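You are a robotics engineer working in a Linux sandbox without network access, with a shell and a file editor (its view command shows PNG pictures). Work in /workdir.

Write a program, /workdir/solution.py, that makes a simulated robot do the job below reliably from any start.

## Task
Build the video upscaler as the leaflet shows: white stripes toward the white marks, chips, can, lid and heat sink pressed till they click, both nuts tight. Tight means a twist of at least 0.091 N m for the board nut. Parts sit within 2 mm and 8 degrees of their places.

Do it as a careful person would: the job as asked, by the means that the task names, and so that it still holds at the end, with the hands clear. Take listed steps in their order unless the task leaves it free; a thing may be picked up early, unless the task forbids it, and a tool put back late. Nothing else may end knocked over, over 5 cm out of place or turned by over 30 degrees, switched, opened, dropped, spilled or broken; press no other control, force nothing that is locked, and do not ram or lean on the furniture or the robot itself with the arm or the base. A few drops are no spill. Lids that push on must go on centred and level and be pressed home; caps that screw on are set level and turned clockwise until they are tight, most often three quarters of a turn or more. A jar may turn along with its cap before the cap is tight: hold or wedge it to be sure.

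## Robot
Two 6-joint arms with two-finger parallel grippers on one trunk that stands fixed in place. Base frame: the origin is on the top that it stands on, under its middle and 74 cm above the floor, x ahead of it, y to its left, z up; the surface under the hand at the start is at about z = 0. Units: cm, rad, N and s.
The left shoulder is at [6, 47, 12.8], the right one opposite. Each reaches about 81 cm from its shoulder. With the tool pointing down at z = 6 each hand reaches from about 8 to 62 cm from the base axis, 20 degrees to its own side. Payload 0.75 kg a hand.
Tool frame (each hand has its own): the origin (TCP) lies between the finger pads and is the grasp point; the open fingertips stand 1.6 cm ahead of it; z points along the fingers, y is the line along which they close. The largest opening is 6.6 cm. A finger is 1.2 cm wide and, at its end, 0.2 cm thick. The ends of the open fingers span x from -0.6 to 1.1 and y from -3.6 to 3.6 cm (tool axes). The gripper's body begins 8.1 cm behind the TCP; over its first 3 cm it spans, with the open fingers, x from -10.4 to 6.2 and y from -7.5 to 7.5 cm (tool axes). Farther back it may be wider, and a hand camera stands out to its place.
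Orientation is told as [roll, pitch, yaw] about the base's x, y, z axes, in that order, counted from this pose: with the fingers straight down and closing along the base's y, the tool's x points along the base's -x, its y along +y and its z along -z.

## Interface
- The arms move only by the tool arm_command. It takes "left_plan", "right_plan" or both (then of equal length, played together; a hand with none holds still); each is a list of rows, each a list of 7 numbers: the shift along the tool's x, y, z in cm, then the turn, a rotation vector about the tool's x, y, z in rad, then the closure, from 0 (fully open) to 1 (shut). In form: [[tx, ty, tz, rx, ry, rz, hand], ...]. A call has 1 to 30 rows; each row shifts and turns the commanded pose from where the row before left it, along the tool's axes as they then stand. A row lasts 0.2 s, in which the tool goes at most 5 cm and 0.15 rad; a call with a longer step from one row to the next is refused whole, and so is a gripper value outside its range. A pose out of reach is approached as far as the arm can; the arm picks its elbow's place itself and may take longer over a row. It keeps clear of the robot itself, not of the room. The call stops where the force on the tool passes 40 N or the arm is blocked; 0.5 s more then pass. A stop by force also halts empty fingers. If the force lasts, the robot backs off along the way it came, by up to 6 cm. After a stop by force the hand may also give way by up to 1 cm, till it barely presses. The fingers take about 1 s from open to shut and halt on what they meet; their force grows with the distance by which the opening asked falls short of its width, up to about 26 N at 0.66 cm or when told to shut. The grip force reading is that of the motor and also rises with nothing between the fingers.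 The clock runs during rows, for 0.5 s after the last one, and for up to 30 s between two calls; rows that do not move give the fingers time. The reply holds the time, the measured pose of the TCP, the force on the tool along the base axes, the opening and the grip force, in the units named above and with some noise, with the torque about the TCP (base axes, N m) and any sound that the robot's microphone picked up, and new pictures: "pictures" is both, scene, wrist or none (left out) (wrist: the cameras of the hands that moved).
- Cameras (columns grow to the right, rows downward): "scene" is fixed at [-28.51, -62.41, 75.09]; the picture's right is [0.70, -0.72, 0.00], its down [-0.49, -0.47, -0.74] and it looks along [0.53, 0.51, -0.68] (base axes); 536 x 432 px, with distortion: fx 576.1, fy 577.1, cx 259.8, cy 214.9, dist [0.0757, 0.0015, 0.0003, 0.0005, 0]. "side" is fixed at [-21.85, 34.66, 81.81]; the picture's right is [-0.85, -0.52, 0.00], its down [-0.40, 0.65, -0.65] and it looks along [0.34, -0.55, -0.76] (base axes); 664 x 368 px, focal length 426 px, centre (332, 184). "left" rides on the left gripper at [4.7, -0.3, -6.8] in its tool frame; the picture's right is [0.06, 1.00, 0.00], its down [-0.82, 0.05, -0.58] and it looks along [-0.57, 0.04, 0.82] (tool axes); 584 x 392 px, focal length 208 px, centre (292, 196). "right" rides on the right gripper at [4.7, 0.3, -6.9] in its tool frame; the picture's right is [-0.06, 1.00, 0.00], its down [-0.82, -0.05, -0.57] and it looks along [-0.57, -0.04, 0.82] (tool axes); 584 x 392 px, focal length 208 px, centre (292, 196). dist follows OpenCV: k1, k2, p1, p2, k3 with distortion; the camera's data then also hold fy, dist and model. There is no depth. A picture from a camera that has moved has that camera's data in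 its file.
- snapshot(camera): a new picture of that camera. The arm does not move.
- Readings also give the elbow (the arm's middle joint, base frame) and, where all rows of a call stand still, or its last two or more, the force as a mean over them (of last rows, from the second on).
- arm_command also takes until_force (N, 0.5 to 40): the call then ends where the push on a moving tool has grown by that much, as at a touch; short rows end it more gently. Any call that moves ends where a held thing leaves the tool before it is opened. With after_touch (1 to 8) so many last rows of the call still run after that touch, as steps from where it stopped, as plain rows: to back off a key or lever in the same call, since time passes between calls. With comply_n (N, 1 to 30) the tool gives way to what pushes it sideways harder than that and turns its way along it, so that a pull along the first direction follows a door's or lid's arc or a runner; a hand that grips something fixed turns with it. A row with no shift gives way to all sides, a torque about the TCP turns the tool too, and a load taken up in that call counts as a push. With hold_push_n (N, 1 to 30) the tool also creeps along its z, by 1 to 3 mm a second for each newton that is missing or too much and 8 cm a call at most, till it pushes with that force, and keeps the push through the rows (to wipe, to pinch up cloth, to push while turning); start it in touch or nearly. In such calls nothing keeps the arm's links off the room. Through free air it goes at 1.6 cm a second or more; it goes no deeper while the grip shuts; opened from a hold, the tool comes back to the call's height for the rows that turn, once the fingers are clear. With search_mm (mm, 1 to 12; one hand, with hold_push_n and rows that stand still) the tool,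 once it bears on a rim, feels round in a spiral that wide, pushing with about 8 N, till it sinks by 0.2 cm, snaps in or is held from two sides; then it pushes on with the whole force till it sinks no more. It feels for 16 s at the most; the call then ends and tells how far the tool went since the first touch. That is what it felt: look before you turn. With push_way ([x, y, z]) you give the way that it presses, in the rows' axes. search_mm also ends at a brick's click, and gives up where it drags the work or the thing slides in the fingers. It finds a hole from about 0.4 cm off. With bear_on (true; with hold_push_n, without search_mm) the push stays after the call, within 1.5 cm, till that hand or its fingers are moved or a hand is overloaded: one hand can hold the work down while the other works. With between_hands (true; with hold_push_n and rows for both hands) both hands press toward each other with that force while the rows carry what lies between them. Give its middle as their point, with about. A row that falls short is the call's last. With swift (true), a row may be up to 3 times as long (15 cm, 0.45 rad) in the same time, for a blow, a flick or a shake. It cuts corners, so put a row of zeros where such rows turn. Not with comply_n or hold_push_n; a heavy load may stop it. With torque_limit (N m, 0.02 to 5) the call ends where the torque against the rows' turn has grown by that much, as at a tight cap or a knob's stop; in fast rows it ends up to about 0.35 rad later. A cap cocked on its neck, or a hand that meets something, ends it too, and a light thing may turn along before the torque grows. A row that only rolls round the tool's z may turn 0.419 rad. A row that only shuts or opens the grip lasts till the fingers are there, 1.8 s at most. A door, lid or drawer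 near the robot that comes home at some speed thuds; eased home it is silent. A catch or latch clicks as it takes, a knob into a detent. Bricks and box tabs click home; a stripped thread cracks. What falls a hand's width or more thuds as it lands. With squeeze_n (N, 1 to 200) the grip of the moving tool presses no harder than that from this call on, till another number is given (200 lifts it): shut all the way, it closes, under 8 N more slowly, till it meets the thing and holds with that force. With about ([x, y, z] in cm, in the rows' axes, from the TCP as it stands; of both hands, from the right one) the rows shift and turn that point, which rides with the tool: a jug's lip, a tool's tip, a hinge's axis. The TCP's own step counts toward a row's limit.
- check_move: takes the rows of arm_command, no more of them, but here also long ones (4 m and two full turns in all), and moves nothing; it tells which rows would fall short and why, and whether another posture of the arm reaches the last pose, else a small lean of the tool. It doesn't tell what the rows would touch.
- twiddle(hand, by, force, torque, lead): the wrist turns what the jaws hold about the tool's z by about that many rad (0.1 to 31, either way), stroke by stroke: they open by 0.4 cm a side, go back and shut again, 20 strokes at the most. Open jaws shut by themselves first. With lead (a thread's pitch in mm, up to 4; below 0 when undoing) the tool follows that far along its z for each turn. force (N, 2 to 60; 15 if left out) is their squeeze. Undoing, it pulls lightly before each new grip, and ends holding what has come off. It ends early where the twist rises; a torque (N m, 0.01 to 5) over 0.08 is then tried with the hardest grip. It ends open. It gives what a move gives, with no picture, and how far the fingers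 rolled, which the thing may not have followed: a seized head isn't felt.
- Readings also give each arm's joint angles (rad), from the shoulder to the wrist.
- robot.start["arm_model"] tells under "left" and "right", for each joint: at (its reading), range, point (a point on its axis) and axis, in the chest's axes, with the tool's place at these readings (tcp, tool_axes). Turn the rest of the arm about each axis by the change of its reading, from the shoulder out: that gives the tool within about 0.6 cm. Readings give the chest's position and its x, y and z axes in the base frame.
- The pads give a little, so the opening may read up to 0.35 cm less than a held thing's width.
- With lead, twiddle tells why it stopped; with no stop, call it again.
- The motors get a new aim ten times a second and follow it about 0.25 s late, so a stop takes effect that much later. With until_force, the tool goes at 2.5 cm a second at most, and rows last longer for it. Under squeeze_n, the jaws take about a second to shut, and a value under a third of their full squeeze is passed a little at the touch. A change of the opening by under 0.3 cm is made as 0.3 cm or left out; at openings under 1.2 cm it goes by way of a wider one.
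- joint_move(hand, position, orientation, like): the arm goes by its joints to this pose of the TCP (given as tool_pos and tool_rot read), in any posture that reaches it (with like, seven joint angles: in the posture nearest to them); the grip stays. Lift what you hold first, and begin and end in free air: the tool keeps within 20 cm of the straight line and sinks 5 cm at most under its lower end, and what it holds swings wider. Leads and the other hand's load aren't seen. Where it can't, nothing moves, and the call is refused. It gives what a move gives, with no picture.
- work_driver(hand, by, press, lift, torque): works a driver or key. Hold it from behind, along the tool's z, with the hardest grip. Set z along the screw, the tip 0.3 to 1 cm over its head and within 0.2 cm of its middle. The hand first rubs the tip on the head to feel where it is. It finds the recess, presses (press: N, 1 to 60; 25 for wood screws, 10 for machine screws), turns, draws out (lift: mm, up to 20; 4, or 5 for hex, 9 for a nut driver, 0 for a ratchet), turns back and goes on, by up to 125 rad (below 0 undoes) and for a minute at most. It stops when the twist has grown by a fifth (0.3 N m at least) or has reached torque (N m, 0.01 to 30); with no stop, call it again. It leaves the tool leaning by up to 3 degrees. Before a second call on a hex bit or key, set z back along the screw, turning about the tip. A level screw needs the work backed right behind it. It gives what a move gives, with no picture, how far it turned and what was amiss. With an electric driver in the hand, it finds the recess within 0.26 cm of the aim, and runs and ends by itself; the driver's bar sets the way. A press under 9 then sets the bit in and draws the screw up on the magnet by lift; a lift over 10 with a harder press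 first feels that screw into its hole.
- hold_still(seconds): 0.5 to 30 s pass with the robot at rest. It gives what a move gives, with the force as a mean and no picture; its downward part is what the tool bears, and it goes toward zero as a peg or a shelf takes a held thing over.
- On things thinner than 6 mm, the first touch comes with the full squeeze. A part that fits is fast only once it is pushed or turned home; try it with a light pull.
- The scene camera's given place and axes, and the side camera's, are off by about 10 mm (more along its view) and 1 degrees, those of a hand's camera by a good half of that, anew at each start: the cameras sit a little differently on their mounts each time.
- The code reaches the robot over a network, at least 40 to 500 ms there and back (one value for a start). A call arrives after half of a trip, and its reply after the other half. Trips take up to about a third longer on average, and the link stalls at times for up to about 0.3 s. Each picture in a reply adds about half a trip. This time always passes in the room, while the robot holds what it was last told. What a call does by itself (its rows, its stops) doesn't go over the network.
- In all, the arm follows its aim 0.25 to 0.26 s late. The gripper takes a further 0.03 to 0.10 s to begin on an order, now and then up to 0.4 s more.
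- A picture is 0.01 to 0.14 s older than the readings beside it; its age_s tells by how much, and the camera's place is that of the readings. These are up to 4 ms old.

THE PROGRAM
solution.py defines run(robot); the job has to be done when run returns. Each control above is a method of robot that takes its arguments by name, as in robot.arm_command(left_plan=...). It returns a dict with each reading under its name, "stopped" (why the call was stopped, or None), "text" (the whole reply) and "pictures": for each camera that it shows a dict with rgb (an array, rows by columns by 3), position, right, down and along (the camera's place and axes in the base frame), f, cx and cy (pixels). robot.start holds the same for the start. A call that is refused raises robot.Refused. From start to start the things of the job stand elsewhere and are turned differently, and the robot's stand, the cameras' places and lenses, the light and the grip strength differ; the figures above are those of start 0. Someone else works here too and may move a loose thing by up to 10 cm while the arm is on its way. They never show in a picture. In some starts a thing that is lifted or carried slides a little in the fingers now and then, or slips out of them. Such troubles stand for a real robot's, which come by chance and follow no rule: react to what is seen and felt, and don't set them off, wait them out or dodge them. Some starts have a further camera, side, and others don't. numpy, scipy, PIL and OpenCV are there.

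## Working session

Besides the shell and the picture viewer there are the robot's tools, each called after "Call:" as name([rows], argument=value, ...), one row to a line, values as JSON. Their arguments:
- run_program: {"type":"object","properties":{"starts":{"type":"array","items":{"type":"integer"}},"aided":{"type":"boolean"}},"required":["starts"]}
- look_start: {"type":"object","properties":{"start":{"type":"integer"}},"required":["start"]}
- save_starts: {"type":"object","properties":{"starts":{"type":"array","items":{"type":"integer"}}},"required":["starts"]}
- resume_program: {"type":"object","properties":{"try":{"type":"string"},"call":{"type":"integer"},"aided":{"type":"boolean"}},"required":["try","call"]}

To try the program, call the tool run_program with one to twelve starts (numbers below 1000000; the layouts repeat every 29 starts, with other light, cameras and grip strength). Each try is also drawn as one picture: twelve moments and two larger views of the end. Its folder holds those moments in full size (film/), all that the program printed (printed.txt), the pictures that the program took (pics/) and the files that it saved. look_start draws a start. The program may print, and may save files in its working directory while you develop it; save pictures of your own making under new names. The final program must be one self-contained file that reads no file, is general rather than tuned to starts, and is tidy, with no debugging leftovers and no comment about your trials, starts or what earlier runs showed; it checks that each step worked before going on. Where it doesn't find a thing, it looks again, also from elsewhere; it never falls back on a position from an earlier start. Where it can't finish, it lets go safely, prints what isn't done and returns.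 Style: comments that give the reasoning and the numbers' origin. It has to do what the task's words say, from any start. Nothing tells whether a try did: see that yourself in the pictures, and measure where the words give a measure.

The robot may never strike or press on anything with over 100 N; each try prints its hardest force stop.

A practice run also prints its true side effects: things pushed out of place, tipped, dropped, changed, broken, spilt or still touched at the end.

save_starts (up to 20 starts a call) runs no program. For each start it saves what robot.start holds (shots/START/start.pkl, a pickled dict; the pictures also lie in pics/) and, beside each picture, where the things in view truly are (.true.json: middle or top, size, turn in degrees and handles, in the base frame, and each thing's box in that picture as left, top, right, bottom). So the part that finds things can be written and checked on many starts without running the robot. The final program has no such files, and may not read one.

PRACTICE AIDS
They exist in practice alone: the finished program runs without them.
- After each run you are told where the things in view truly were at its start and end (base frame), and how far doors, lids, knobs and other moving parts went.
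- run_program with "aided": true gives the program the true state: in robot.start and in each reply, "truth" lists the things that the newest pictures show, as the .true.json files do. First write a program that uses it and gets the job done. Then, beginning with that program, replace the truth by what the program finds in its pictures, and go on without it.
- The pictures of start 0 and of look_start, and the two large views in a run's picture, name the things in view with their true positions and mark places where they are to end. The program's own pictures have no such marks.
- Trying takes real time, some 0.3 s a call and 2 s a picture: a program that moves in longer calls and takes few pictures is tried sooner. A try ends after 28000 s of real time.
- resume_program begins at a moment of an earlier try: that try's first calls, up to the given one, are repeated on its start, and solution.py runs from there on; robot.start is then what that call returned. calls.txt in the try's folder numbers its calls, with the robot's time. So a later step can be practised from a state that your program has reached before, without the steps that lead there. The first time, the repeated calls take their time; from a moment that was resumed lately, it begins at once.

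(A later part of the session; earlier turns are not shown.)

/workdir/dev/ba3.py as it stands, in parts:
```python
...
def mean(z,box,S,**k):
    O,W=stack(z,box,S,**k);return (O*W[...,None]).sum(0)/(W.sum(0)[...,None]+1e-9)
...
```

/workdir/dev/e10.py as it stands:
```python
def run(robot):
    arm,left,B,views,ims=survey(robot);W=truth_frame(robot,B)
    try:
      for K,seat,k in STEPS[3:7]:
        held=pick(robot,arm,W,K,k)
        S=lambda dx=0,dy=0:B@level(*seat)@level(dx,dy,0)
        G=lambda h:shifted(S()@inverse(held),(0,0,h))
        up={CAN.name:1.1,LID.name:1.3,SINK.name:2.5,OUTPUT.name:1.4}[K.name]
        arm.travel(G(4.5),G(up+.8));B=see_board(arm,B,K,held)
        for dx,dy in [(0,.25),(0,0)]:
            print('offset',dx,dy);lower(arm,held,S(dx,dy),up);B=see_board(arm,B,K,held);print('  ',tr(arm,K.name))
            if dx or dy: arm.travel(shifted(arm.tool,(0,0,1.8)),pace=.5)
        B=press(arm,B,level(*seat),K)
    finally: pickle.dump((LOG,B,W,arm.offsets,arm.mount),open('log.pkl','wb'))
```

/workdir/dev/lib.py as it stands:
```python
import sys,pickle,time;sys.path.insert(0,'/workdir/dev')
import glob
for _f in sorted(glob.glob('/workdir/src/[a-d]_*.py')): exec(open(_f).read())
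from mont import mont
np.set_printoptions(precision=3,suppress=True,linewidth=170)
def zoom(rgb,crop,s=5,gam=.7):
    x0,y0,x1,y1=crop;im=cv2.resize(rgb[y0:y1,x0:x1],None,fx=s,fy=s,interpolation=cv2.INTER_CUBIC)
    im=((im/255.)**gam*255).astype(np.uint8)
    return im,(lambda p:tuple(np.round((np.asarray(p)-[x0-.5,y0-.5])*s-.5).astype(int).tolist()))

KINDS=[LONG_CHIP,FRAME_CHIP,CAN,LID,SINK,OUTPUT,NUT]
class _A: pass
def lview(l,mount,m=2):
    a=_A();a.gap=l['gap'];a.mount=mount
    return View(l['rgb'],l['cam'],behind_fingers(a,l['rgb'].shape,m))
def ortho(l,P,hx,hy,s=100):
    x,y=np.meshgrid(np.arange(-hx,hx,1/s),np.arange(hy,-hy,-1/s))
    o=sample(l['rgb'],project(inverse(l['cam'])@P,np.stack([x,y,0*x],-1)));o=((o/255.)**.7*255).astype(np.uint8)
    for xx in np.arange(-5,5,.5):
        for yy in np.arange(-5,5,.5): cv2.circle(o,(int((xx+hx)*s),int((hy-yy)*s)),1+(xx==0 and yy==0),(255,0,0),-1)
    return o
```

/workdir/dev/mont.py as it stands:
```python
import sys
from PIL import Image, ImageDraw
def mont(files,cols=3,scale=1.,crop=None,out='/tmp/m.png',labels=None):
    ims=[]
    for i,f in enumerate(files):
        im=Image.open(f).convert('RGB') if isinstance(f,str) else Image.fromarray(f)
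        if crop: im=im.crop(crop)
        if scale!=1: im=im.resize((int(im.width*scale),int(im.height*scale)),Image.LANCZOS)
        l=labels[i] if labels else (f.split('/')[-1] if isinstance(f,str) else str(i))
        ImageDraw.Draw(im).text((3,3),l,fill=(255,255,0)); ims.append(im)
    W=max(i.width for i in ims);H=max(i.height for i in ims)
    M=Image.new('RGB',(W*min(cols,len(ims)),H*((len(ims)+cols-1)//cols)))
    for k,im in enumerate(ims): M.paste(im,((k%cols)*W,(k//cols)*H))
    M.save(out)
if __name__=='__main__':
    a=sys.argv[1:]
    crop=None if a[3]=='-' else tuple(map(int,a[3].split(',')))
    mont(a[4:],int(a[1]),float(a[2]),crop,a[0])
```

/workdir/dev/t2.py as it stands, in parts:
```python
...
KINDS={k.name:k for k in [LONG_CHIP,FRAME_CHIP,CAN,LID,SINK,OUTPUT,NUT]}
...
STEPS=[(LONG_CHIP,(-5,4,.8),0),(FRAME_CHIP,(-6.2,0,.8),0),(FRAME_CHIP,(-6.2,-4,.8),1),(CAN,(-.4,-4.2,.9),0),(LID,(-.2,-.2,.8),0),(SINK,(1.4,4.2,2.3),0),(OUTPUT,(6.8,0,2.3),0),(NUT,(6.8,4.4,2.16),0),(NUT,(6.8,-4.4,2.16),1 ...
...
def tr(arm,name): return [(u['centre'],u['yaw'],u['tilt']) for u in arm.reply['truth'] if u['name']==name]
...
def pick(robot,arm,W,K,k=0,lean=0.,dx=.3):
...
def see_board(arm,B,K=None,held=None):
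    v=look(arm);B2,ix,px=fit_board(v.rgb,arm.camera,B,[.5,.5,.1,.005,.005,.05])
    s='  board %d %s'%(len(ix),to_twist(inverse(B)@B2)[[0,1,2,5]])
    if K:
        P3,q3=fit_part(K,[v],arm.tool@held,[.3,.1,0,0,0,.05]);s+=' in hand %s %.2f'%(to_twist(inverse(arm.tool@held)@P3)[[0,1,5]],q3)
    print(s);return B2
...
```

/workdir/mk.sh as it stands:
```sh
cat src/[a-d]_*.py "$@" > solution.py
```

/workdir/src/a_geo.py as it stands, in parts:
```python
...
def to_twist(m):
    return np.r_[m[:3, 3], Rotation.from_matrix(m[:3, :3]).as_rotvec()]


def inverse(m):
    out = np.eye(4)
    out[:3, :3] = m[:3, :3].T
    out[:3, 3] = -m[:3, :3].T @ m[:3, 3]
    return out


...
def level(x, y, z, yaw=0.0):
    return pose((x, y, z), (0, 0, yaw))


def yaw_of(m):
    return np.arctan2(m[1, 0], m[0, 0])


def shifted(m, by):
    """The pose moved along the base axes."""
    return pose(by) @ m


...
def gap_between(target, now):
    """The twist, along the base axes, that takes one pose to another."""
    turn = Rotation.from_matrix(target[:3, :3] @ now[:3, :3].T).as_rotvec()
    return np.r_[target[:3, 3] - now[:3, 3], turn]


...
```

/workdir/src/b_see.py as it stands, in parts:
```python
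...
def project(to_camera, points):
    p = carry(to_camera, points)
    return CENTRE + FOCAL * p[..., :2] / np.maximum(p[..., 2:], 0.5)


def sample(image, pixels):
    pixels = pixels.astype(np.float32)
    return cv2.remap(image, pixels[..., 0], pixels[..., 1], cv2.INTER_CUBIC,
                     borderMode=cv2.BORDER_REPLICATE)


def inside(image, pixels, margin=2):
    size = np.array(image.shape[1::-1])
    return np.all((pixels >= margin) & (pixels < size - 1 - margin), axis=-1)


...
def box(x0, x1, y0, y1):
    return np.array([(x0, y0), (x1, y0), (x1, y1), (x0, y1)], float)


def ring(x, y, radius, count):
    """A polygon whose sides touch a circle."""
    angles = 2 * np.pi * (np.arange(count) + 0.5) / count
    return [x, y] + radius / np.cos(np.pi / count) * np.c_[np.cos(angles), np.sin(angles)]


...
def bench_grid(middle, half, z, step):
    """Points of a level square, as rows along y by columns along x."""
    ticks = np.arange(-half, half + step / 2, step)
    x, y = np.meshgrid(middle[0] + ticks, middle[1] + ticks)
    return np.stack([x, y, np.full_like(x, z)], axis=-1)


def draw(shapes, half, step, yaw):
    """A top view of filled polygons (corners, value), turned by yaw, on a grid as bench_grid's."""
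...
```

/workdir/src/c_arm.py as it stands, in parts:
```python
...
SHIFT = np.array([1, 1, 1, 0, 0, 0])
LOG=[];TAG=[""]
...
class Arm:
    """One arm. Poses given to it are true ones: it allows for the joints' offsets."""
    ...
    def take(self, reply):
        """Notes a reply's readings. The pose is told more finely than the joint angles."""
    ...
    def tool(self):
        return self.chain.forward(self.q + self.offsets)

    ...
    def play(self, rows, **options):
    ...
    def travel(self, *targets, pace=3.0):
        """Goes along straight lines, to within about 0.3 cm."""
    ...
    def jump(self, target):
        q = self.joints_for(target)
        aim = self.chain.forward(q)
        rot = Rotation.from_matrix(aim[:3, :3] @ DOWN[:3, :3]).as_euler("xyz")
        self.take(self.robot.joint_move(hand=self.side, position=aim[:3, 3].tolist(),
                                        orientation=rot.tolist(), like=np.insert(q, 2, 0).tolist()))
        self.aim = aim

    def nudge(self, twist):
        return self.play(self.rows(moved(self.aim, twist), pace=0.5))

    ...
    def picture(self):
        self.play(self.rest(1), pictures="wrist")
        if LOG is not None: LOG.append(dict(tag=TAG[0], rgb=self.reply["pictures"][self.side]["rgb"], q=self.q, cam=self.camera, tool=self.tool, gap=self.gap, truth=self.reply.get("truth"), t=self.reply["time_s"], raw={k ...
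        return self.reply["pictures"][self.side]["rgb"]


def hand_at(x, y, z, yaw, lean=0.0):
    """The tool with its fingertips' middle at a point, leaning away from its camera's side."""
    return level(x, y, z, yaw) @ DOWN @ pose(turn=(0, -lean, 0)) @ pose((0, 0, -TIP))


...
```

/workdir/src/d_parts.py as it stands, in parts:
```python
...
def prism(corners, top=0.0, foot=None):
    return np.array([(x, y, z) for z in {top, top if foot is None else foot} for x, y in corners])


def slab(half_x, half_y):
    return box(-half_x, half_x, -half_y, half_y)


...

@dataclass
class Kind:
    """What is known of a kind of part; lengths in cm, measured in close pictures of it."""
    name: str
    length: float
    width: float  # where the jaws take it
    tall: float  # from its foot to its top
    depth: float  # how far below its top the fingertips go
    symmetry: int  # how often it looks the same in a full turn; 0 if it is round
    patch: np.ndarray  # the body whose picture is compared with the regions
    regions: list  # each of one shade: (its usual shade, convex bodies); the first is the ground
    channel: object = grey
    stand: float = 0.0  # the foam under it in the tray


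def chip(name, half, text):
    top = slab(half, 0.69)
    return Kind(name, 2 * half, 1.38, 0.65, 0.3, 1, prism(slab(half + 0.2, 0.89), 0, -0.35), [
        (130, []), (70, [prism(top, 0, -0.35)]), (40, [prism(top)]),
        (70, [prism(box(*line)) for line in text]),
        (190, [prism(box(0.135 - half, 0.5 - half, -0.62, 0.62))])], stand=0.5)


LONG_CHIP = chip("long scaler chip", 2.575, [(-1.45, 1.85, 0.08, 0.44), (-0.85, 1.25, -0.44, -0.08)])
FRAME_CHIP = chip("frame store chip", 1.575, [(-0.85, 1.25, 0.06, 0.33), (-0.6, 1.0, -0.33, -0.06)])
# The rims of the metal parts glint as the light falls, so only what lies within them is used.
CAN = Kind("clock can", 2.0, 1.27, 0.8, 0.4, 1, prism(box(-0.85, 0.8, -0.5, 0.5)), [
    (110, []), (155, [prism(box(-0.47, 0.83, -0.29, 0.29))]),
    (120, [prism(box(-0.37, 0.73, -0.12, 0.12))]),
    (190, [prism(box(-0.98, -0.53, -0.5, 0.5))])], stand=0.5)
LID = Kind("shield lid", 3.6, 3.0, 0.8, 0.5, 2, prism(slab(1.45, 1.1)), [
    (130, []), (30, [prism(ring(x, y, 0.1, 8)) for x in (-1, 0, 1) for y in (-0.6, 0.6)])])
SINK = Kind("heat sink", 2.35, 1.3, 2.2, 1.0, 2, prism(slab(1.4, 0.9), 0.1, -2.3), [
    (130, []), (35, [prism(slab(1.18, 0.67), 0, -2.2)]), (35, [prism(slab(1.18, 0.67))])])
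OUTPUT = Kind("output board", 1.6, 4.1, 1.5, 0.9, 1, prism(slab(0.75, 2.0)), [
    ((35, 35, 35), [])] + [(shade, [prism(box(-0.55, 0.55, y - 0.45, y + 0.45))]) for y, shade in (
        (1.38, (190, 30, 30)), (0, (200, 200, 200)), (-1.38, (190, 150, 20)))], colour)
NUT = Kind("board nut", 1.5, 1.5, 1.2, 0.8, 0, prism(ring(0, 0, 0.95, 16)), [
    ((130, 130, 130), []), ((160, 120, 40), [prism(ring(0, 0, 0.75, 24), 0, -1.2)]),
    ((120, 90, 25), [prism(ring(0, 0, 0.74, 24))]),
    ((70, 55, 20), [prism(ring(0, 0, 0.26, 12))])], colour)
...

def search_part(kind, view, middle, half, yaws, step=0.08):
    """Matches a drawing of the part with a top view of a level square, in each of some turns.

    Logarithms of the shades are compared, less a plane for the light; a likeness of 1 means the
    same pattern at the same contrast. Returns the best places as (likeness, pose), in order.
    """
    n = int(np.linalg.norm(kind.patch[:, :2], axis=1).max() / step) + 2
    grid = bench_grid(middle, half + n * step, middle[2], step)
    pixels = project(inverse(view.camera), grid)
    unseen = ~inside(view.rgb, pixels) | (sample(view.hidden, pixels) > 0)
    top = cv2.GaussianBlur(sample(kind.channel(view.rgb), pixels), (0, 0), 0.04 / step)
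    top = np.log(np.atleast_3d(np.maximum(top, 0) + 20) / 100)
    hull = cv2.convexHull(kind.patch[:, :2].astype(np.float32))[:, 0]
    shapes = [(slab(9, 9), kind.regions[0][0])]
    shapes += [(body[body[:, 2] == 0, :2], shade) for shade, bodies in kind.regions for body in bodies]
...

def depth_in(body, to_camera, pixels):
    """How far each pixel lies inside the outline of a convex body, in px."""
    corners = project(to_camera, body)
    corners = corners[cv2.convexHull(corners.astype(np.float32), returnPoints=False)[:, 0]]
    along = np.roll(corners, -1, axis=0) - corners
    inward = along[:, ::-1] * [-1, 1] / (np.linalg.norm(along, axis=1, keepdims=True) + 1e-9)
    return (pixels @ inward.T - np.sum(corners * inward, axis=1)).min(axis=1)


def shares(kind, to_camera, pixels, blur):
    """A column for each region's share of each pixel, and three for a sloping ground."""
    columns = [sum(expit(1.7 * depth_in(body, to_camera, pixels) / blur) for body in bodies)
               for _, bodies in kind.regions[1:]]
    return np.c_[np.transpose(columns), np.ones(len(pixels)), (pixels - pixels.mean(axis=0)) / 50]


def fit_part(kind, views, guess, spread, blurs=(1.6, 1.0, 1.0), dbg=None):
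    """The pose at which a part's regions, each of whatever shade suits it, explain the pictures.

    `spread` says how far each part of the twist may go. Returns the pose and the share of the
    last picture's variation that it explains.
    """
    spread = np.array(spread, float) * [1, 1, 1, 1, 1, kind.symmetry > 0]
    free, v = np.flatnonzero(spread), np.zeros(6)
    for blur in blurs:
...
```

View /tmp/m.png

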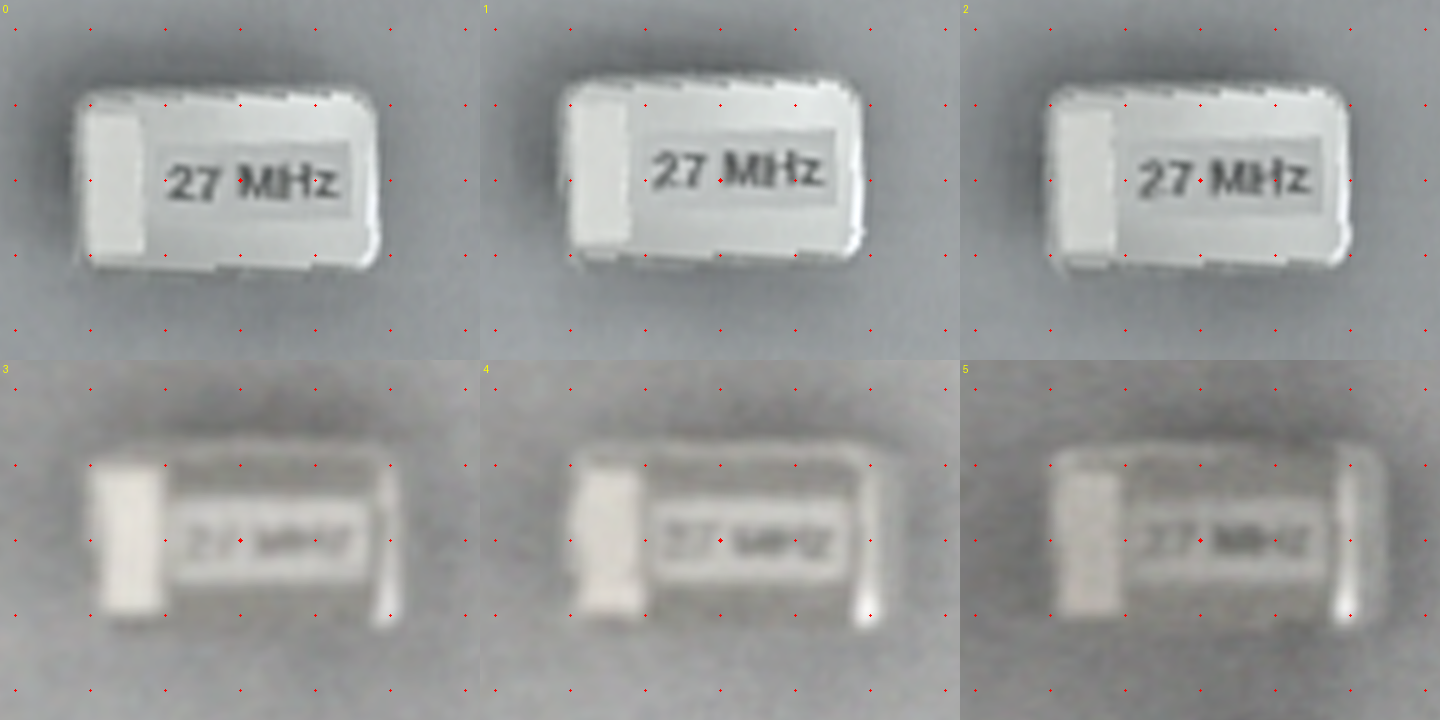

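```bash
cd /workdir && python - <<'E'
s=open('src/d_parts.py').read()
a=s.index('@dataclass\nclass Kind');b=s.index('@dataclass\nclass View')
new='''@dataclass
class Kind:
    """What is known of a kind of part; lengths in cm, measured in close pictures of it."""
    name: str
    width: float  # where the jaws take it
    tall: float  # from its foot to its top
    stand: float  # the foam under it in the tray
    depth: float  # how far below its top the fingertips go
    symmetry: int  # how often it looks the same in a full turn; 0 if it is round
    regions: list  # each is some convex bodies of one shade, the later covering the earlier
    shades: list  # of the ground and the regions: one row for each way that light may fall
    patch: np.ndarray  # the body whose picture is searched for
    core: np.ndarray  # the body whose picture is fitted; it leaves out rims that may glint
    channel: object = grey


def chip(name, half, text):
    top, patch = slab(half, 0.69), prism(slab(half + 0.2, 0.89), 0, -0.35)
    stripe = box(0.135 - half, 0.5 - half, -0.62, 0.62)
    regions = [[prism(top, 0, -0.35)], [prism(top)], [prism(box(*line)) for line in text],
               [prism(stripe)]]
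    return Kind(name, 1.38, 0.65, 0.5, 0.3, 1, regions, [(130, 70, 40, 80, 210)], patch, patch)


LONG_CHIP = chip("long scaler chip", 2.575, [(-1.45, 1.85, 0.08, 0.44), (-0.85, 1.25, -0.44, -0.08)])
FRAME_CHIP = chip("frame store chip", 1.575, [(-0.85, 1.25, 0.06, 0.33), (-0.6, 1.0, -0.33, -0.06)])
CAN = Kind("clock can", 1.27, 0.8, 0.5, 0.4, 1,
           [[prism(slab(1.0, 0.6))], [prism(box(-0.47, 0.83, -0.26, 0.26))],
            [prism(box(-0.38, -0.05, -0.11, 0.11)), prism(box(0.07, 0.74, -0.12, 0.12))],
            [prism(box(-0.93, -0.55, -0.48, 0.48))]],
           [(125, metal, 185, 110, 205) for metal in (110, 150, 210)],
           prism(slab(1.2, 0.8)), prism(box(-0.8, 0.8, -0.45, 0.45)))
LID = Kind("shield lid", 3.0, 0.8, 0.0, 0.5, 2,
           [[prism(ring(x, y, 0.1, 8)) for x in (-1, 0, 1) for y in (-0.6, 0.6)]],
           [(130, 40)], prism(slab(1.45, 1.1)), prism(slab(1.45, 1.1)))
SINK = Kind("heat sink", 1.3, 2.2, 0.0, 1.0, 2,
            [[prism(slab(1.18, 0.67), 0, -2.2)], [prism(slab(1.18, 0.67))]],
            [(130, 35, 35)], prism(slab(1.4, 0.9)), prism(slab(1.4, 0.9), 0.1, -2.3))
OUTPUT = Kind("output board", 4.1, 1.5, 0.0, 0.9, 1,
              [[prism(box(-0.55, 0.55, y - 0.45, y + 0.45))] for y in (1.38, 0, -1.38)],
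              [((40, 40, 40), (190, 35, 35), (200, 200, 200), (190, 150, 25))],
              prism(slab(0.75, 2.0)), prism(slab(0.75, 2.0)), colour)
NUT = Kind("board nut", 1.5, 1.2, 0.0, 0.8, 0,
           [[prism(ring(0, 0, 0.75, 24), 0, -1.2)], [prism(ring(0, 0, 0.74, 24))],
            [prism(ring(0, 0, 0.26, 12))]],
           [((140, 140, 140), (160, 120, 40), np.multiply((120, 90, 25), shine), (70, 55, 20))
            for shine in (1, 1.9)], prism(ring(0, 0, 0.95, 16)), prism(ring(0, 0, 0.95, 16)), colour)


'''
s=s[:a]+new+s[b:]
a=s.index('def search_part');b=s.index('def depth_in')
new='''def correlate(layers, patterns):
    return sum(cv2.matchTemplate(layer, pattern.astype(np.float32), cv2.TM_CCORR)
               for layer, pattern in zip(layers, patterns))


def search_part(kind, view, middle, half, yaws, step=0.08):
    """Matches drawings of the part with a top view of a level square, in each of some turns.

    Logarithms of the shades are compared, less a plane for the light; a likeness of 1 means the
    same pattern at the same contrast. Returns the best places as (likeness, pose), in order.
    """
    n = int(np.linalg.norm(kind.patch[:, :2], axis=1).max() / step) + 2
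    grid = bench_grid(middle, half + n * step, middle[2], step)
    pixels = project(inverse(view.camera), grid)
    unseen = (~inside(view.rgb, pixels) | (sample(view.hidden, pixels) > 0)).astype(np.float32)
    top = cv2.GaussianBlur(sample(kind.channel(view.rgb), pixels), (0, 0), 0.04 / step)
    layers = np.array(cv2.split(np.log((np.maximum(top, 0) + 20) / 100)))
    hull = cv2.convexHull(kind.patch[:, :2].astype(np.float32))[:, 0]
    shapes = [(body[body[:, 2] == 0, :2], k + 1) for k, bodies in enumerate(kind.regions)
              for body in bodies]
    scores = []
    for yaw in yaws:
        mask = draw([(hull, 1)], n * step, step, yaw)
        y, x = np.indices(mask.shape)
        light = np.linalg.qr(np.c_[mask.ravel(), (mask * x).ravel(), (mask * y).ravel()])[0]
        own = correlate([np.sum(layers ** 2, axis=0)], [mask])
        for plane in light.T:
            own -= correlate([layers.sum(axis=0)], [plane.reshape(mask.shape)]) ** 2 / len(layers)
        labels = draw(shapes, (n + 1 / 3) * step, step / 3, yaw).astype(int)
        likeness = []
        for shades in kind.shades:
            drawing = cv2.GaussianBlur(np.array(shades, np.float32)[labels], (0, 0), 0.24 / step)
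            drawing = np.log(np.array(cv2.split(drawing[1::3, 1::3])) + 20) * mask
            drawing -= (light @ (light.T @ drawing.mean(axis=0).ravel())).reshape(mask.shape)
            likeness.append(2 * correlate(layers, drawing) / (np.abs(own) + np.sum(drawing ** 2)))
        scores.append(np.max(likeness, axis=0) * (correlate([unseen], [mask]) < 0.1 * mask.sum()))
    best, turn = np.max(scores, axis=0), np.argmax(scores, axis=0)
    found = []
    for _ in range(4):
        j, i = np.unravel_index(best.argmax(), best.shape)
        found.append((best[j, i], level(*grid[j + n, i + n], yaws[turn[j, i]])))
        cv2.circle(best, (int(i), int(j)), int(1.3 / step), 0.0, -1)
    return found


'''
s=s[:a]+new+s[b:]
s=s.replace("for _, bodies in kind.regions[1:]]","for bodies in kind.regions]")
a=s.index('def fit_part')
s=s[:a]+s[a:].replace('kind.patch','kind.core')
open('src/d_parts.py','w').write(s)
E
cat > /tmp/a.py <<'E'
exec(open('dev/lib.py').read())
L,B,W,off,mount=pickle.load(open('runs/012_start3/log.pkl','rb'))
for i in (7,8):
  for K in KINDS[2:]:
    t0=time.time();z=.4+K.stand+K.tall
    yaws=np.arange(0,2*np.pi/K.symmetry,np.pi/18) if K.symmetry else [0.]
    f=search_part(K,lview(L[i],mount),(12,-24,z),16,yaws,.1)
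    print(i,K.name,'%.1fs'%(time.time()-t0),' | '.join('%.2f %s %d'%(s,P[:2,3].round(1),np.degrees(yaw_of(P))) for s,P in f))
L,B,W,off,mount=pickle.load(open('runs/015_start2/log.pkl','rb'))
for i in (7,8):
    v=lview(L[i],mount);f=search_part(CAN,v,(8,-19,1.7),8,np.arange(0,6.28,.1),.08)
    print(' | '.join('%.2f %s %d'%(s,P[:2,3].round(1),np.degrees(yaw_of(P))) for s,P in f))
    P,q=fit_part(CAN,[v],f[0][1],[.3,.3,0,0,0,.1]);print(to_twist(P),q)
E
python /tmp/a.py; sh mk.sh dev/t2.py dev/e10.py
```

```text
7 clock can 0.5s 0.83 [  7.6 -19.2] -90 | 0.71 [  7.6 -17.8] 90 | 0.70 [ 15.9 -31.7] -160 | 0.69 [  9.  -31.6] 0
7 shield lid 0.2s 0.71 [  8.5 -25.2] 90 | 0.35 [  9.7 -26.2] 90 | 0.33 [  9.7 -24.2] 90 | 0.32 [  7.3 -24.2] 90
7 heat sink 0.1s 0.95 [ 14.  -25.1] 90 | 0.84 [ 16.3 -20.3] 90 | 0.77 [ 12.  -20.3] 90 | 0.68 [ 23.1 -35.1] 0
7 output board 0.4s 0.97 [ 12.4 -31.6] -90 | 0.45 [ 13.7 -33. ] 0 | 0.41 [ 11. -33.] 180 | 0.36 [ 22.6 -32.2] -90
7 board nut 0.0s 0.88 [ 21.5 -27.1] 0 | 0.88 [ 21.6 -32.3] 0 | 0.53 [ 14.1 -24.1] 0 | 0.48 [ 24.2 -35.2] 0
8 clock can 0.4s 0.76 [  7.6 -19.2] -90 | 0.67 [  7.4 -17.8] 100 | 0.66 [ 15.9 -30.7] 150 | 0.65 [ 22.9 -21.6] 10
8 shield lid 0.2s 0.79 [  8.5 -25.2] 90 | 0.25 [  8.4 -23.8] 0 | 0.24 [22.2 -8. ] 0 | 0.22 [  8.1 -31.5] 90
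8 heat sink 0.2s 0.96 [ 14.1 -25.1] 90 | 0.84 [ 16.3 -19.8] 90 | 0.78 [ 12.  -19.9] 90 | 0.69 [ 11.6 -29.9] 0
8 output board 0.4s 0.94 [ 12.4 -31.6] -90 | 0.39 [ 22.4 -31.1] -59 | 0.38 [ 14.  -32.7] 10 | 0.37 [ 20.6 -33.1] 160
8 board nut 0.0s 0.86 [ 21.5 -27.1] 0 | 0.85 [ 21.6 -32.3] 0 | 0.52 [ 20.9 -31.2] 0 | 0.52 [ 21.1 -22.2] 0
0.83 [  7.1 -18.8] -90 | 0.63 [  5. -16.] -84 | 0.57 [  5.  -17.3] 85 | 0.56 [  5.7 -14.7] 0
[  7.114 -18.834   1.7    -0.     -0.     -1.584] 0.7966858879328714
0.83 [  7.1 -18.8] -90 | 0.63 [  5. -16.] -84 | 0.57 [  5.  -17.6] 85 | 0.56 [  8.6 -15.1] -90
[  7.116 -18.84    1.7    -0.     -0.     -1.591] 0.7965410092702453
```

Call:
run_program(starts=[2], aided=true)

```text
start 2: the program ran to its end; ended at 323 s after 288 calls; force stops 0; side effects: none; picture: runs/016_start2/film.png
truly, at the start (base frame, cm): upscaler board middle [18.4, -0.2, 1.7], turned -75.0 degrees; output board middle [10.6, -31.2, 1.1], turned -90.0 degrees; long scaler chip middle [19.6, -20.0, 1.2], turned -90.0 degrees; frame store chip middle [15.0, -19.0, 1.2], turned -90.0 degrees; frame store chip middle [10.4, -19.0, 1.2], turned -90.0 degrees; clock can middle [6.0, -18.8, 1.3], turned -90.0 degrees; shield lid middle [6.8, -24.8, 0.8], turned -90.0 degrees; heat sink middle [12.4, -24.8, 1.5], turned -90.0 degrees; board nut middle [19.8, -27.0, 1.0], turned -90.0 degrees; board nut middle [19.8, -32.2, 1.0], turned -90.0 degrees; chip tray middle [13.0, -25.0, 0.7], turned -90.0 degrees; leaflet middle [39.7, -2.8, 13.3], turned -90.0 degrees
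truly, at the end (base frame, cm): upscaler board middle [18.4, -0.2, 1.7], turned -75.0 degrees; output board middle [20.2, -6.7, 2.9], turned -75.0 degrees; long scaler chip middle [19.6, -20.0, 1.2], turned -90.0 degrees; frame store chip middle [15.0, -19.0, 1.2], turned -90.0 degrees; frame store chip middle [10.4, -19.0, 1.2], turned -90.0 degrees; clock can middle [14.3, -0.9, 2.0], turned -73.0 degrees; shield lid middle [18.2, -0.1, 1.8], turned -75.0 degrees; heat sink middle [21.4, -0.8, 2.1], turned -81.0 degrees; board nut middle [19.8, -27.0, 1.0], turned -90.0 degrees; board nut middle [19.8, -32.2, 1.0], turned -90.0 degrees; leaflet middle [39.7, -2.8, 13.3], turned -90.0 degrees; chip tray middle [13.0, -25.0, 0.7], turned -90.0 degrees
87
   [([18.2, 0.0, 2.0], -75.0, 0)]
  board 39 [ 0.004 -0.02   0.008 -0.001]
   [([18.2, -0.1, 2.0], -75.0, 0)]
   EXTRA 160.2 {'heard': 'snap'} None
 (14 14 -19|1) (10 14 -15|6) (10 15 -15|7) (9 16 -14|10) (7 16 -15|14) (8 16 -14|15) (8 17 -11|18) (5 14 -4|19) (5 14 -4|21) (6 14 -4|27) (6 14 -4|29)
  board 42 [-0.006  0.012 -0.004  0.001]
   [([18.2, -0.1, 1.8], -75.0, 0)]
heat sink dz 0.04 n 6 [-0.008 -0.022  0.005] closing [-0.003  0.049 -0.011] held [-0.099 -0.007 -0.007  0.002 -0.001 -0.002] 0.97 1.25
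  board 35 [ 0.014  0.002 -0.015 -0.001] in hand [ 0.004 -0.015  0.005] 0.81
offset 0 0.25
 (-21 13 232|1) (-4 14 201|1) (3 8 181|3) (3 8 181|3) (4 8 181|7) (5 8 181|7) (4 7 181|8) r [8. 7. 1.]
  board 32 [-0.012 -0.004  0.011  0.   ] in hand [-0.014 -0.001  0.005] 0.86
   [([23.2, -0.4, 4.4], -74.0, 1)]
offset 0 0
 (-1 -19 187|0) (-7 -19 180|5) (-12 -14 181|1) (-14 -11 182|11) (-14 -11 181|10) (-13 -12 181|13) r [ 3. 10.  8.]
  board 35 [-0.007  0.033  0.01   0.   ] in hand [ 0.005 -0.017 -0.002] 0.81
   [([22.7, -0.4, 4.4], -74.0, 0)]
  board 44 [ 0.022 -0.014 -0.026  0.001]
   [([21.3, -0.8, 2.1], -81.0, 90)]
 (-10 -13 -48|1) (7 0 -6|0) (1 2 7|2) (15 10 39|4) (15 10 39|6) (15 10 39|8) (15 10 39|15) (15 10 39|14) (15 10 39|16) (15 10 39|20) (16 10 39|23) (15 10 39|24) (15 10 39|27) (15 9 39|26) (16 9 39|35)
  board 43 [-0.014 -0.012 -0.009 -0.   ]
   [([21.3, -0.8, 2.1], -81.0, 90)]
output board dz 0.04 n 6 [-0.008 -0.012 -0.002] closing [-0.001  0.085  0.001] held [-0.052 -0.013 -0.029  0.001 -0.     0.002] 0.97 4.09
  board 27 [ 0.002  0.031  0.024 -0.001] in hand [ 0.004 -0.002  0.001] 0.96
offset 0 0.25
 (-11 2 136|-0) (-14 8 135|1) (-13 9 126|2) (-1 1 105|1) (-3 4 98|2) (-7 8 97|2) (7 -2 74|5) (7 -2 73|7) (7 -2 73|8) (6 -2 73|8) r [ 5.  8. -0.]
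  board 22 [ 0.008 -0.013 -0.004  0.002] in hand [ 0.    -0.002 -0.002] 0.96
   [([20.4, -6.7, 3.7], -75.0, 0)]
offset 0 0
 (21 -32 92|1) (2 -20 74|0) (1 3 58|1) (-3 5 53|2) (-5 7 51|2) (-5 7 46|3) (-4 7 43|2) (-4 6 27|2) (-1 5 19|1) (3 0 3|1) (0 2 0|6) (-1 1 0|8) r [ 2.  6. -1.]
  board 19 [-0.007  0.016  0.015 -0.001] in hand [ 0.    -0.001 -0.001] 0.96
   [([20.2, -6.7, 2.9], -75.0, 0)]
  board 30 [-0.005  0.    -0.013  0.001]
   [([20.2, -6.7, 2.9], -75.0, 0)]
 (-4 3 -74|1) (-3 7 -56|1) (-1 9 -36|1) (11 15 -9|1) (8 15 0|1) (7 14 3|6) (7 14 3|9) (7 14 3|13) (8 13 3|14) (8 13 3|18) (7 13 3|21) (7 13 3|21) (8 13 3|27) (9 13 3|30)
  board 23 [ 0.016 -0.009 -0.005 -0.001]
   [([20.2, -6.7, 2.9], -75.0, 0)]
```

```bash
cd /workdir && head -32 runs/016_start2/printed.txt | cut -c1-260; cat > /tmp/a.py <<'E'
exec(open('dev/lib.py').read())
L,B,W,off,mount=pickle.load(open('runs/016_start2/log.pkl','rb'))
ix=[i for i,l in enumerate(L) if l['tag']=='heat sink']
mont([L[i]['rgb'] for i in ix],5,1.9,crop=(210,100,370,260),out='/tmp/m.png')
E
python /tmp/a.py
```

```text
fingers [-0.033  0.015  0.056 -0.    -0.    -0.006]
7 0.2 0.647887323943662 [-0.     0.006 -0.009 -0.023 -0.035 -0.011] [-0.117 -0.107  0.711 -0.008 -0.002  0.003] [19.715 -0.331  1.4    0.     0.    -1.316]
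clock can dz 0.08 n 11 [ 0.006  0.001 -0.004] closing [-0.036 -0.023 -0.022] held [ 0.017  0.    -0.106 -0.001  0.009 -0.025] 0.75 1.16
  board 31 [ 0.002 -0.008  0.03   0.   ] in hand [-0.006 -0.005 -0.005] 0.79
offset 0 0.25
 (-6 5 94|2) (0 8 77|1) (6 6 62|2) (6 7 51|2) (6 6 42|7) (6 6 42|9) (4 6 41|11) (2 7 41|12) (-5 13 37|14) r [ 2.  3. -7.]
  board 29 [-0.009  0.009 -0.003  0.   ] in hand [-0.016 -0.002 -0.   ] 0.77
   [([14.6, -0.8, 2.3], -74.0, 2)]
offset 0 0
 (15 -14 58|-0) (3 -10 47|0) (0 -11 41|5) (-1 -11 41|5) (-3 2 18|4) (-5 3 17|4) (-6 3 16|6) (-6 2 13|10) (-7 3 11|14) r [-1.  4.  5.]
  board 29 [-0.013  0.007 -0.008 -0.001] in hand [-0.032 -0.001 -0.004] 0.79
   [([14.3, -0.9, 2.1], -73.0, 1)]
  board 36 [ 0.015 -0.04  -0.002 -0.   ]
   [([14.3, -0.9, 2.1], -73.0, 0)]
   EXTRA 85.9 {'heard': 'snap'} None
 (9 0 -32|1) (15 3 -22|5) (14 3 -21|8) (16 3 -21|10) (17 3 -18|13) (15 6 -16|17) (15 6 -16|18) (15 6 -11|22) (15 6 -11|25) (15 6 -12|24) (14 6 -12|30)
  board 41 [ 0.014  0.011 -0.009  0.001]
   [([14.3, -0.9, 2.0], -73.0, 0)]
MOVED? 0.1897413 [6.8, -24.8, 0.8] ([5.8, -21.9, 0.8], -89.0, 0)
shield lid dz 0.11 n 11 [0.008 0.002 0.001] closing [-0.036 -0.043 -0.005] held [ 0.026 -0.01  -0.045 -0.     0.005 -0.   ] 0.88 2.93
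  board 34 [-0.009  0.006 -0.001 -0.001] in hand [ 0.     0.001 -0.001] 0.87
offset 0 0.25
 (-5 -3 80|1) (-1 -3 74|3) (-1 -3 74|4) (-2 -2 74|4) (-2 -2 74|9) (-4 -1 73|10) r [-2.  4.  2.]
  board 35 [0.007 0.009 0.006 0.   ] in hand [-0.001 -0.    -0.001] 0.87
   [([18.4, 0.1, 2.5], -75.0, 0)]
offset 0 0
 (-3 -8 81|1) (-5 -6 77|2) (-4 -8 65|2) (-6 -6 60|2) (-4 -6 50|1) (-3 1 32|2) (3 -5 21|2) (-1 -1 19|6) (-4 1 17|8) (-5 2 16|12) r [4. 5. 2.]
  board 32 [-0.02  -0.003 -0.014  0.001] in hand [-0.002  0.001 -0.001] 0.87
   [([18.2, 0.0, 2.0], -75.0, 0)]
  board 39 [ 0.004 -0.02   0.008 -0.001]
   [([18.2, -0.1, 2.0], -75.0, 0)]
   EXTRA 160.2 {'heard': 'snap'} None
```

View /tmp/m.png

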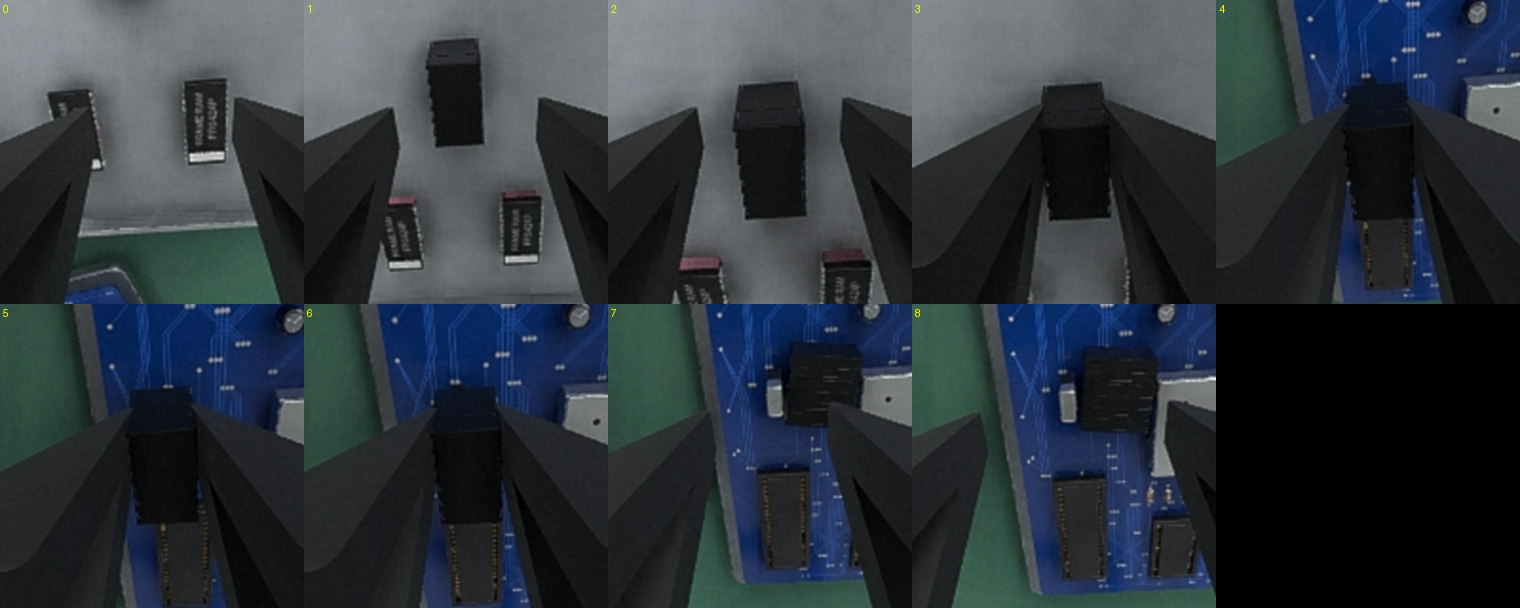

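```bash
cd /workdir && tail -2 runs/016_start2/calls.txt | cut -c1-200; cat >> dev/t2.py <<'E'
def resume(robot,f):
    _,B,W,off,mount=pickle.load(open('/workdir/runs/%s/log.pkl'%f,'rb'))
    arm=Arm(robot,'right');arm.offsets,arm.mount=off,mount;arm.closure=max(0,1-arm.gap/6.6)
    arm.jump(shifted(arm.tool,(0,0,2)));return arm,B,W
def lower2(arm,goal,rim,tol=.04):
    arm.travel(shifted(goal,(0,0,rim+1.3)),pace=1);s='';lag=0;ok=0;goal=goal.copy();inn=False
    for i in range(40):
        e=gap_between(goal,arm.tool);h=-e[2];d=e*SHIFT*.8;off=np.hypot(*e[:2])
        if i<2: d[3:]=.8*e[3:]
        if not inn and h<rim-.17: inn=True
        dz=.13 if (inn or h>rim+.3 or off<tol*1.5) and lag<(.6 if inn else .3) else 0
        ok=ok+1 if dz==0 and lag>=.3 and (off<tol or inn) else 0
        if ok>1: break
        d[2]=-dz;z=arm.tool[2,3];arm.nudge(d);e=-gap_between(goal,arm.tool)*100
        lag=max(0,lag+dz-(z-arm.tool[2,3]))*(h<rim+.3)
        s+=' (%d %d %d|%.0f)'%(*np.round(e[:3]),arm.force[2])
    print(s,'r',np.round(e[3:]*10));return inn
E
cat > dev/e11.py <<'E'
def run(robot):
    arm,B,W=resume(robot,'016_start2')
    try:
      for K,seat,k in STEPS[7:]:
        arm.travel(hand_at(18,-26,10,np.pi/2));arm.picture();robot.start['truth']=arm.reply['truth']
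        held=pick(robot,arm,W,K,0,dx=0)
        S=lambda dx=0,dy=0:B@level(*seat)@level(dx,dy,0)
        G=lambda h:shifted(S()@inverse(held),(0,0,h))
        arm.travel(G(4.5),G(2.));B=see_board(arm,B,K,held)
        for dx,dy in [(0,.25),(0,0)][k:]:
            print('offset',dx,dy);lower2(arm,S(dx,dy)@inverse(held),.55);B=see_board(arm,B,K,held);print('  ',tr(arm,K.name))
            if dx or dy: arm.travel(shifted(arm.tool,(0,0,1.8)),pace=.5)
        if k==0:
          for i in range(5):
            arm.play([[0,0,0,0,0,.2,1]]*2);print('roll',gap_between(arm.tool,G(0))*-100,arm.force,arm.reply['right_moment'])
        for i in range(3):
            r=arm.take(robot.twiddle(hand='right',by=6.28,torque=.15,lead=1.0));print(r['text'][:400].replace('\n',' '),gap_between(arm.tool,G(0))*-100,arm.q[5])
            if r['stopped']: break
        arm.closure=1-arm.gap/6.6
        arm.jump(shifted(arm.tool,(0,0,3)));B=see_board(arm,B);print('  ',tr(arm,K.name))
    finally: pickle.dump((LOG,B,W,arm.offsets,arm.mount),open('log.pkl','wb'))
E
sh mk.sh dev/t2.py dev/e11.py
```

```text
287 322.4 s arm_command
288 323.2 s arm_command
```

Call:
resume_program(try="016_start2", call=288, aided=true)

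```text
start 2: the program ran to its end; ended at 601 s after 163 calls; force stops 0; side effects: none; picture: runs/017_start2/film.png
truly, at the start (base frame, cm): upscaler board middle [18.4, -0.2, 1.7], turned -75.0 degrees; output board middle [10.6, -31.2, 1.1], turned -90.0 degrees; long scaler chip middle [19.6, -20.0, 1.2], turned -90.0 degrees; frame store chip middle [15.0, -19.0, 1.2], turned -90.0 degrees; frame store chip middle [10.4, -19.0, 1.2], turned -90.0 degrees; clock can middle [6.0, -18.8, 1.3], turned -90.0 degrees; shield lid middle [6.8, -24.8, 0.8], turned -90.0 degrees; heat sink middle [12.4, -24.8, 1.5], turned -90.0 degrees; board nut middle [19.8, -27.0, 1.0], turned -90.0 degrees; board nut middle [19.8, -32.2, 1.0], turned -90.0 degrees; chip tray middle [13.0, -25.0, 0.7], turned -90.0 degrees; leaflet middle [39.7, -2.8, 13.3], turned -90.0 degrees
truly, at the end (base frame, cm): upscaler board middle [11.4, -1.3, 1.7], turned -92.0 degrees; output board middle [11.1, -8.2, 2.9], turned -92.0 degrees; long scaler chip middle [19.6, -20.0, 1.2], turned -90.0 degrees; frame store chip middle [15.0, -19.0, 1.2], turned -90.0 degrees; frame store chip middle [10.4, -19.0, 1.2], turned -90.0 degrees; clock can middle [7.2, -0.8, 2.0], turned -90.0 degrees; shield lid middle [11.2, -1.1, 1.8], turned -92.0 degrees; heat sink middle [13.9, -2.7, 2.1], turned -97.0 degrees; board nut middle [15.6, -8.3, 3.3], turned 73.0 degrees; board nut middle [19.8, -32.2, 1.0], turned -90.0 degrees; chip tray middle [13.0, -25.0, 0.7], turned -90.0 degrees; leaflet middle [39.7, -2.8, 13.3], turned -90.0 degrees
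01] left_finger_gap: 6.61 left_finger_force: 0.2 left_joint angles: [-0.002, -0.065, 0.0, 1.574, 0.002, 1.651, -0.003] left_elbow: [10.0, 47.0, 43.12] right_tool_pos: [25.12, -6.27, 4.8] right_tool_rot: [-0.056, 0. [-21.84  -13.864 -28.412   2.446   2.625 202.941] 1.3342458441255263
   EXTRA 457.6 {'fingers rolled': 1.047, 'strokes': 1} the force on the tool changed by as much as was asked; the commanded pose is now the measured one
time_s: 457.6 left_tool_pos: [39.55, 47.02, 24.97] left_tool_rot: [-0.001, 0.018, -0.002] left_ft_force: [0.0, -0.6, -0.7] left_moment: [0.02, 0.04, 0.02] left_finger_gap: 6.61 left_finger_force: 0.0 left_joint angles: [-0.002, -0.065, 0.0, 1.574, 0.002, 1.651, -0.003] left_elbow: [10.0, 47.0, 43.12] right_tool_pos: [25.13, -5.94, 5.29] right_tool_rot: [0.056, 0.024, 1.867] right_ft_force: [0.1, 0 [-22.753 -46.976 -78.035   0.523  -0.763  -6.03 ] -0.753034123591048
  board 2 [0. 0. 0. 0.]
   [([24.5, -6.4, 3.3], 107.0, 0), ([19.8, -32.2, 1.0], -90.0, 0)]
board nut dz 2.36 n 20 [-0.022 -0.019  0.   ] closing [ 0.02  -0.001  0.   ] held [-0.135 -0.015 -0.103  0.002 -0.    -0.002] 0.86 1.39
  board 1 [0. 0. 0. 0.] in hand [ 0.193 -0.009  0.   ] 0.28
offset 0 0
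 (73 -22 171|-3) (69 -11 179|-5) (69 -11 180|-1) (61 -6 177|-0) (60 -7 176|-0) (35 10 172|1) (3 11 158|0) (-3 11 151|3) (2 9 134|2) (4 6 126|3) (6 5 116|3) (7 4 111|2) (7 1 100|3) (8 1 92|3) (9 0 87|4) (9 -3 86|4) (9 -4 82|3) (9 -3 78|3) (9 -3 76|4) (9 -4 74|4) (9 -4 74|7) (9 -4 74|7) (9 -4 74|7) (9 -4 74|8) (9 -4 74|7) (9 -4 74|7) (9 -4 74|7) (8 -5 74|7) (8 -5 74|6) (8 -5 74|6) (8 -5 74|6) (8 -5 74|8) (7 -5 74|8) (7 -5 74|10) (7 -5 74|7) (7 -5 74|9) (7 -4 74|10) (7 -4 74|8) (6 -3 74|10) (6 -3 73|9) r [ 13. -30. -72.]
  board 5 [0. 0. 0. 0.] in hand [0.238 0.002 0.   ] 0.28
   [([16.1, -7.9, 3.4], -78.0, 0), ([19.8, -32.2, 1.0], -90.0, 0)]
   EXTRA 598.8 {'fingers rolled': 4.189, 'strokes': 4} the grip shut on nothing
time_s: 598.8 left_tool_pos: [39.55, 47.02, 24.97] left_tool_rot: [-0.001, 0.018, -0.002] left_ft_force: [0.2, -0.2, -0.6] left_mean force: [-0.05, -0.01, 0.06] left_moment: [0.0, 0.0, 0.0] left_finger_gap: 6.61 left_finger_force: 0.0 left_joint angles: [-0.002, -0.065, 0.0, 1.574, 0.002, 1.651, -0.003] left_elbow: [10.0, 47.0, 43.12] right_tool_pos: [16.67, -8.74, 5.58] right_tool_rot: [-0.012, - [ -12.507  -19.088 -107.294   -1.936    1.443 -200.242] -2.5414107192993156
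  board 1 [0. 0. 0. 0.]
   [([15.6, -8.3, 3.3], 73.0, 0), ([19.8, -32.2, 1.0], -90.0, 0)]
```

```bash
cd /workdir && sed -e 's/time_s: [0-9.]* left_tool.*\(\[[^]]*\] [-0-9.]*\)$/ \1/' runs/017_start2/printed.txt | head -24 | cut -c1-420
```

```text
board nut dz 0.06 n 15 [0.002 0.004 0.   ] closing [-0.018  0.022  0.   ] held [ 0.019 -0.023 -0.063  0.005  0.006 -0.   ] 0.37 1.39
  board 11 [-0.023 -0.002 -0.028 -0.001] in hand [0.042 0.005 0.   ] 0.23
offset 0 0.25
 (6 -3 165|-0) (7 0 160|1) (8 8 158|1) (6 10 145|0) (8 12 144|0) (4 3 126|1) (4 0 113|2) (4 1 108|2) (3 5 100|2) (-1 -3 81|2) (-1 -1 73|2) (0 -1 61|9) (1 0 61|10) (1 0 61|11) (1 0 61|12) r [-0.  0.  0.]
  board 13 [ 0.014 -0.     0.008  0.   ] in hand [ 0.036 -0.005  0.   ] 0.19
   [([24.7, -5.5, 3.5], -75.0, 0), ([19.8, -32.2, 1.0], -90.0, 0)]
offset 0 0
 (-2 -8 150|2) (-2 -4 144|2) (-6 -4 116|1) (-8 -1 94|1) (-5 4 87|1) (-3 6 77|1) (-2 7 75|1) (-2 7 74|2) (-4 -2 59|-2) (-8 -7 55|4) (-8 -6 55|3) (-7 -6 55|4) (-8 -6 55|2) (-8 -6 55|1) (-7 -6 55|2) (-7 -5 54|3) (-7 -4 54|5) (-7 -4 54|3) (-7 -4 54|4) (-1 2 54|4) (-1 1 51|6) (0 1 51|8) (0 1 51|9) r [ 0. -0. -0.]
  board 13 [ 0.    -0.016  0.012  0.   ] in hand [0.026 0.004 0.   ] 0.26
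   [([24.5, -5.6, 3.4], -74.0, 0), ([19.8, -32.2, 1.0], -90.0, 0)]
roll [ -4.554  -5.373 -49.717   1.636   0.024  38.568] [-4.7 -6.9  9. ] [-0.23, 0.15, 0.02]
roll [ -7.581  -8.327 -48.723   1.796   0.707  78.506] [-5.1 -8.   9.6] [-0.18, 0.18, 0.01]
roll [-10.646 -10.228 -47.636   2.025   1.363 118.52 ] [-4.2 -7.7  8.8] [-0.16, 0.19, 0.02]
roll [-11.814  -9.988 -46.435   2.347   1.784 158.658] [-4.6 -8.5  9. ] [-0.1, 0.25, -0.01]
roll [-14.773 -11.045 -46.597   2.284   2.616 198.648] [-6.4 -8.6  8.7] [-0.04, 0.24, -0.04]
   EXTRA 426.4 {'fingers rolled': 6.283, 'strokes': 3} None
 [-21.84  -13.864 -28.412   2.446   2.625 202.941] 1.3342458441255263
   EXTRA 457.6 {'fingers rolled': 1.047, 'strokes': 1} the force on the tool changed by as much as was asked; the commanded pose is now the measured one
 [-22.753 -46.976 -78.035   0.523  -0.763  -6.03 ] -0.753034123591048
  board 2 [0. 0. 0. 0.]
   [([24.5, -6.4, 3.3], 107.0, 0), ([19.8, -32.2, 1.0], -90.0, 0)]
board nut dz 2.36 n 20 [-0.022 -0.019  0.   ] closing [ 0.02  -0.001  0.   ] held [-0.135 -0.015 -0.103  0.002 -0.    -0.002] 0.86 1.39
  board 1 [0. 0. 0. 0.] in hand [ 0.193 -0.009  0.   ] 0.28
offset 0 0
```

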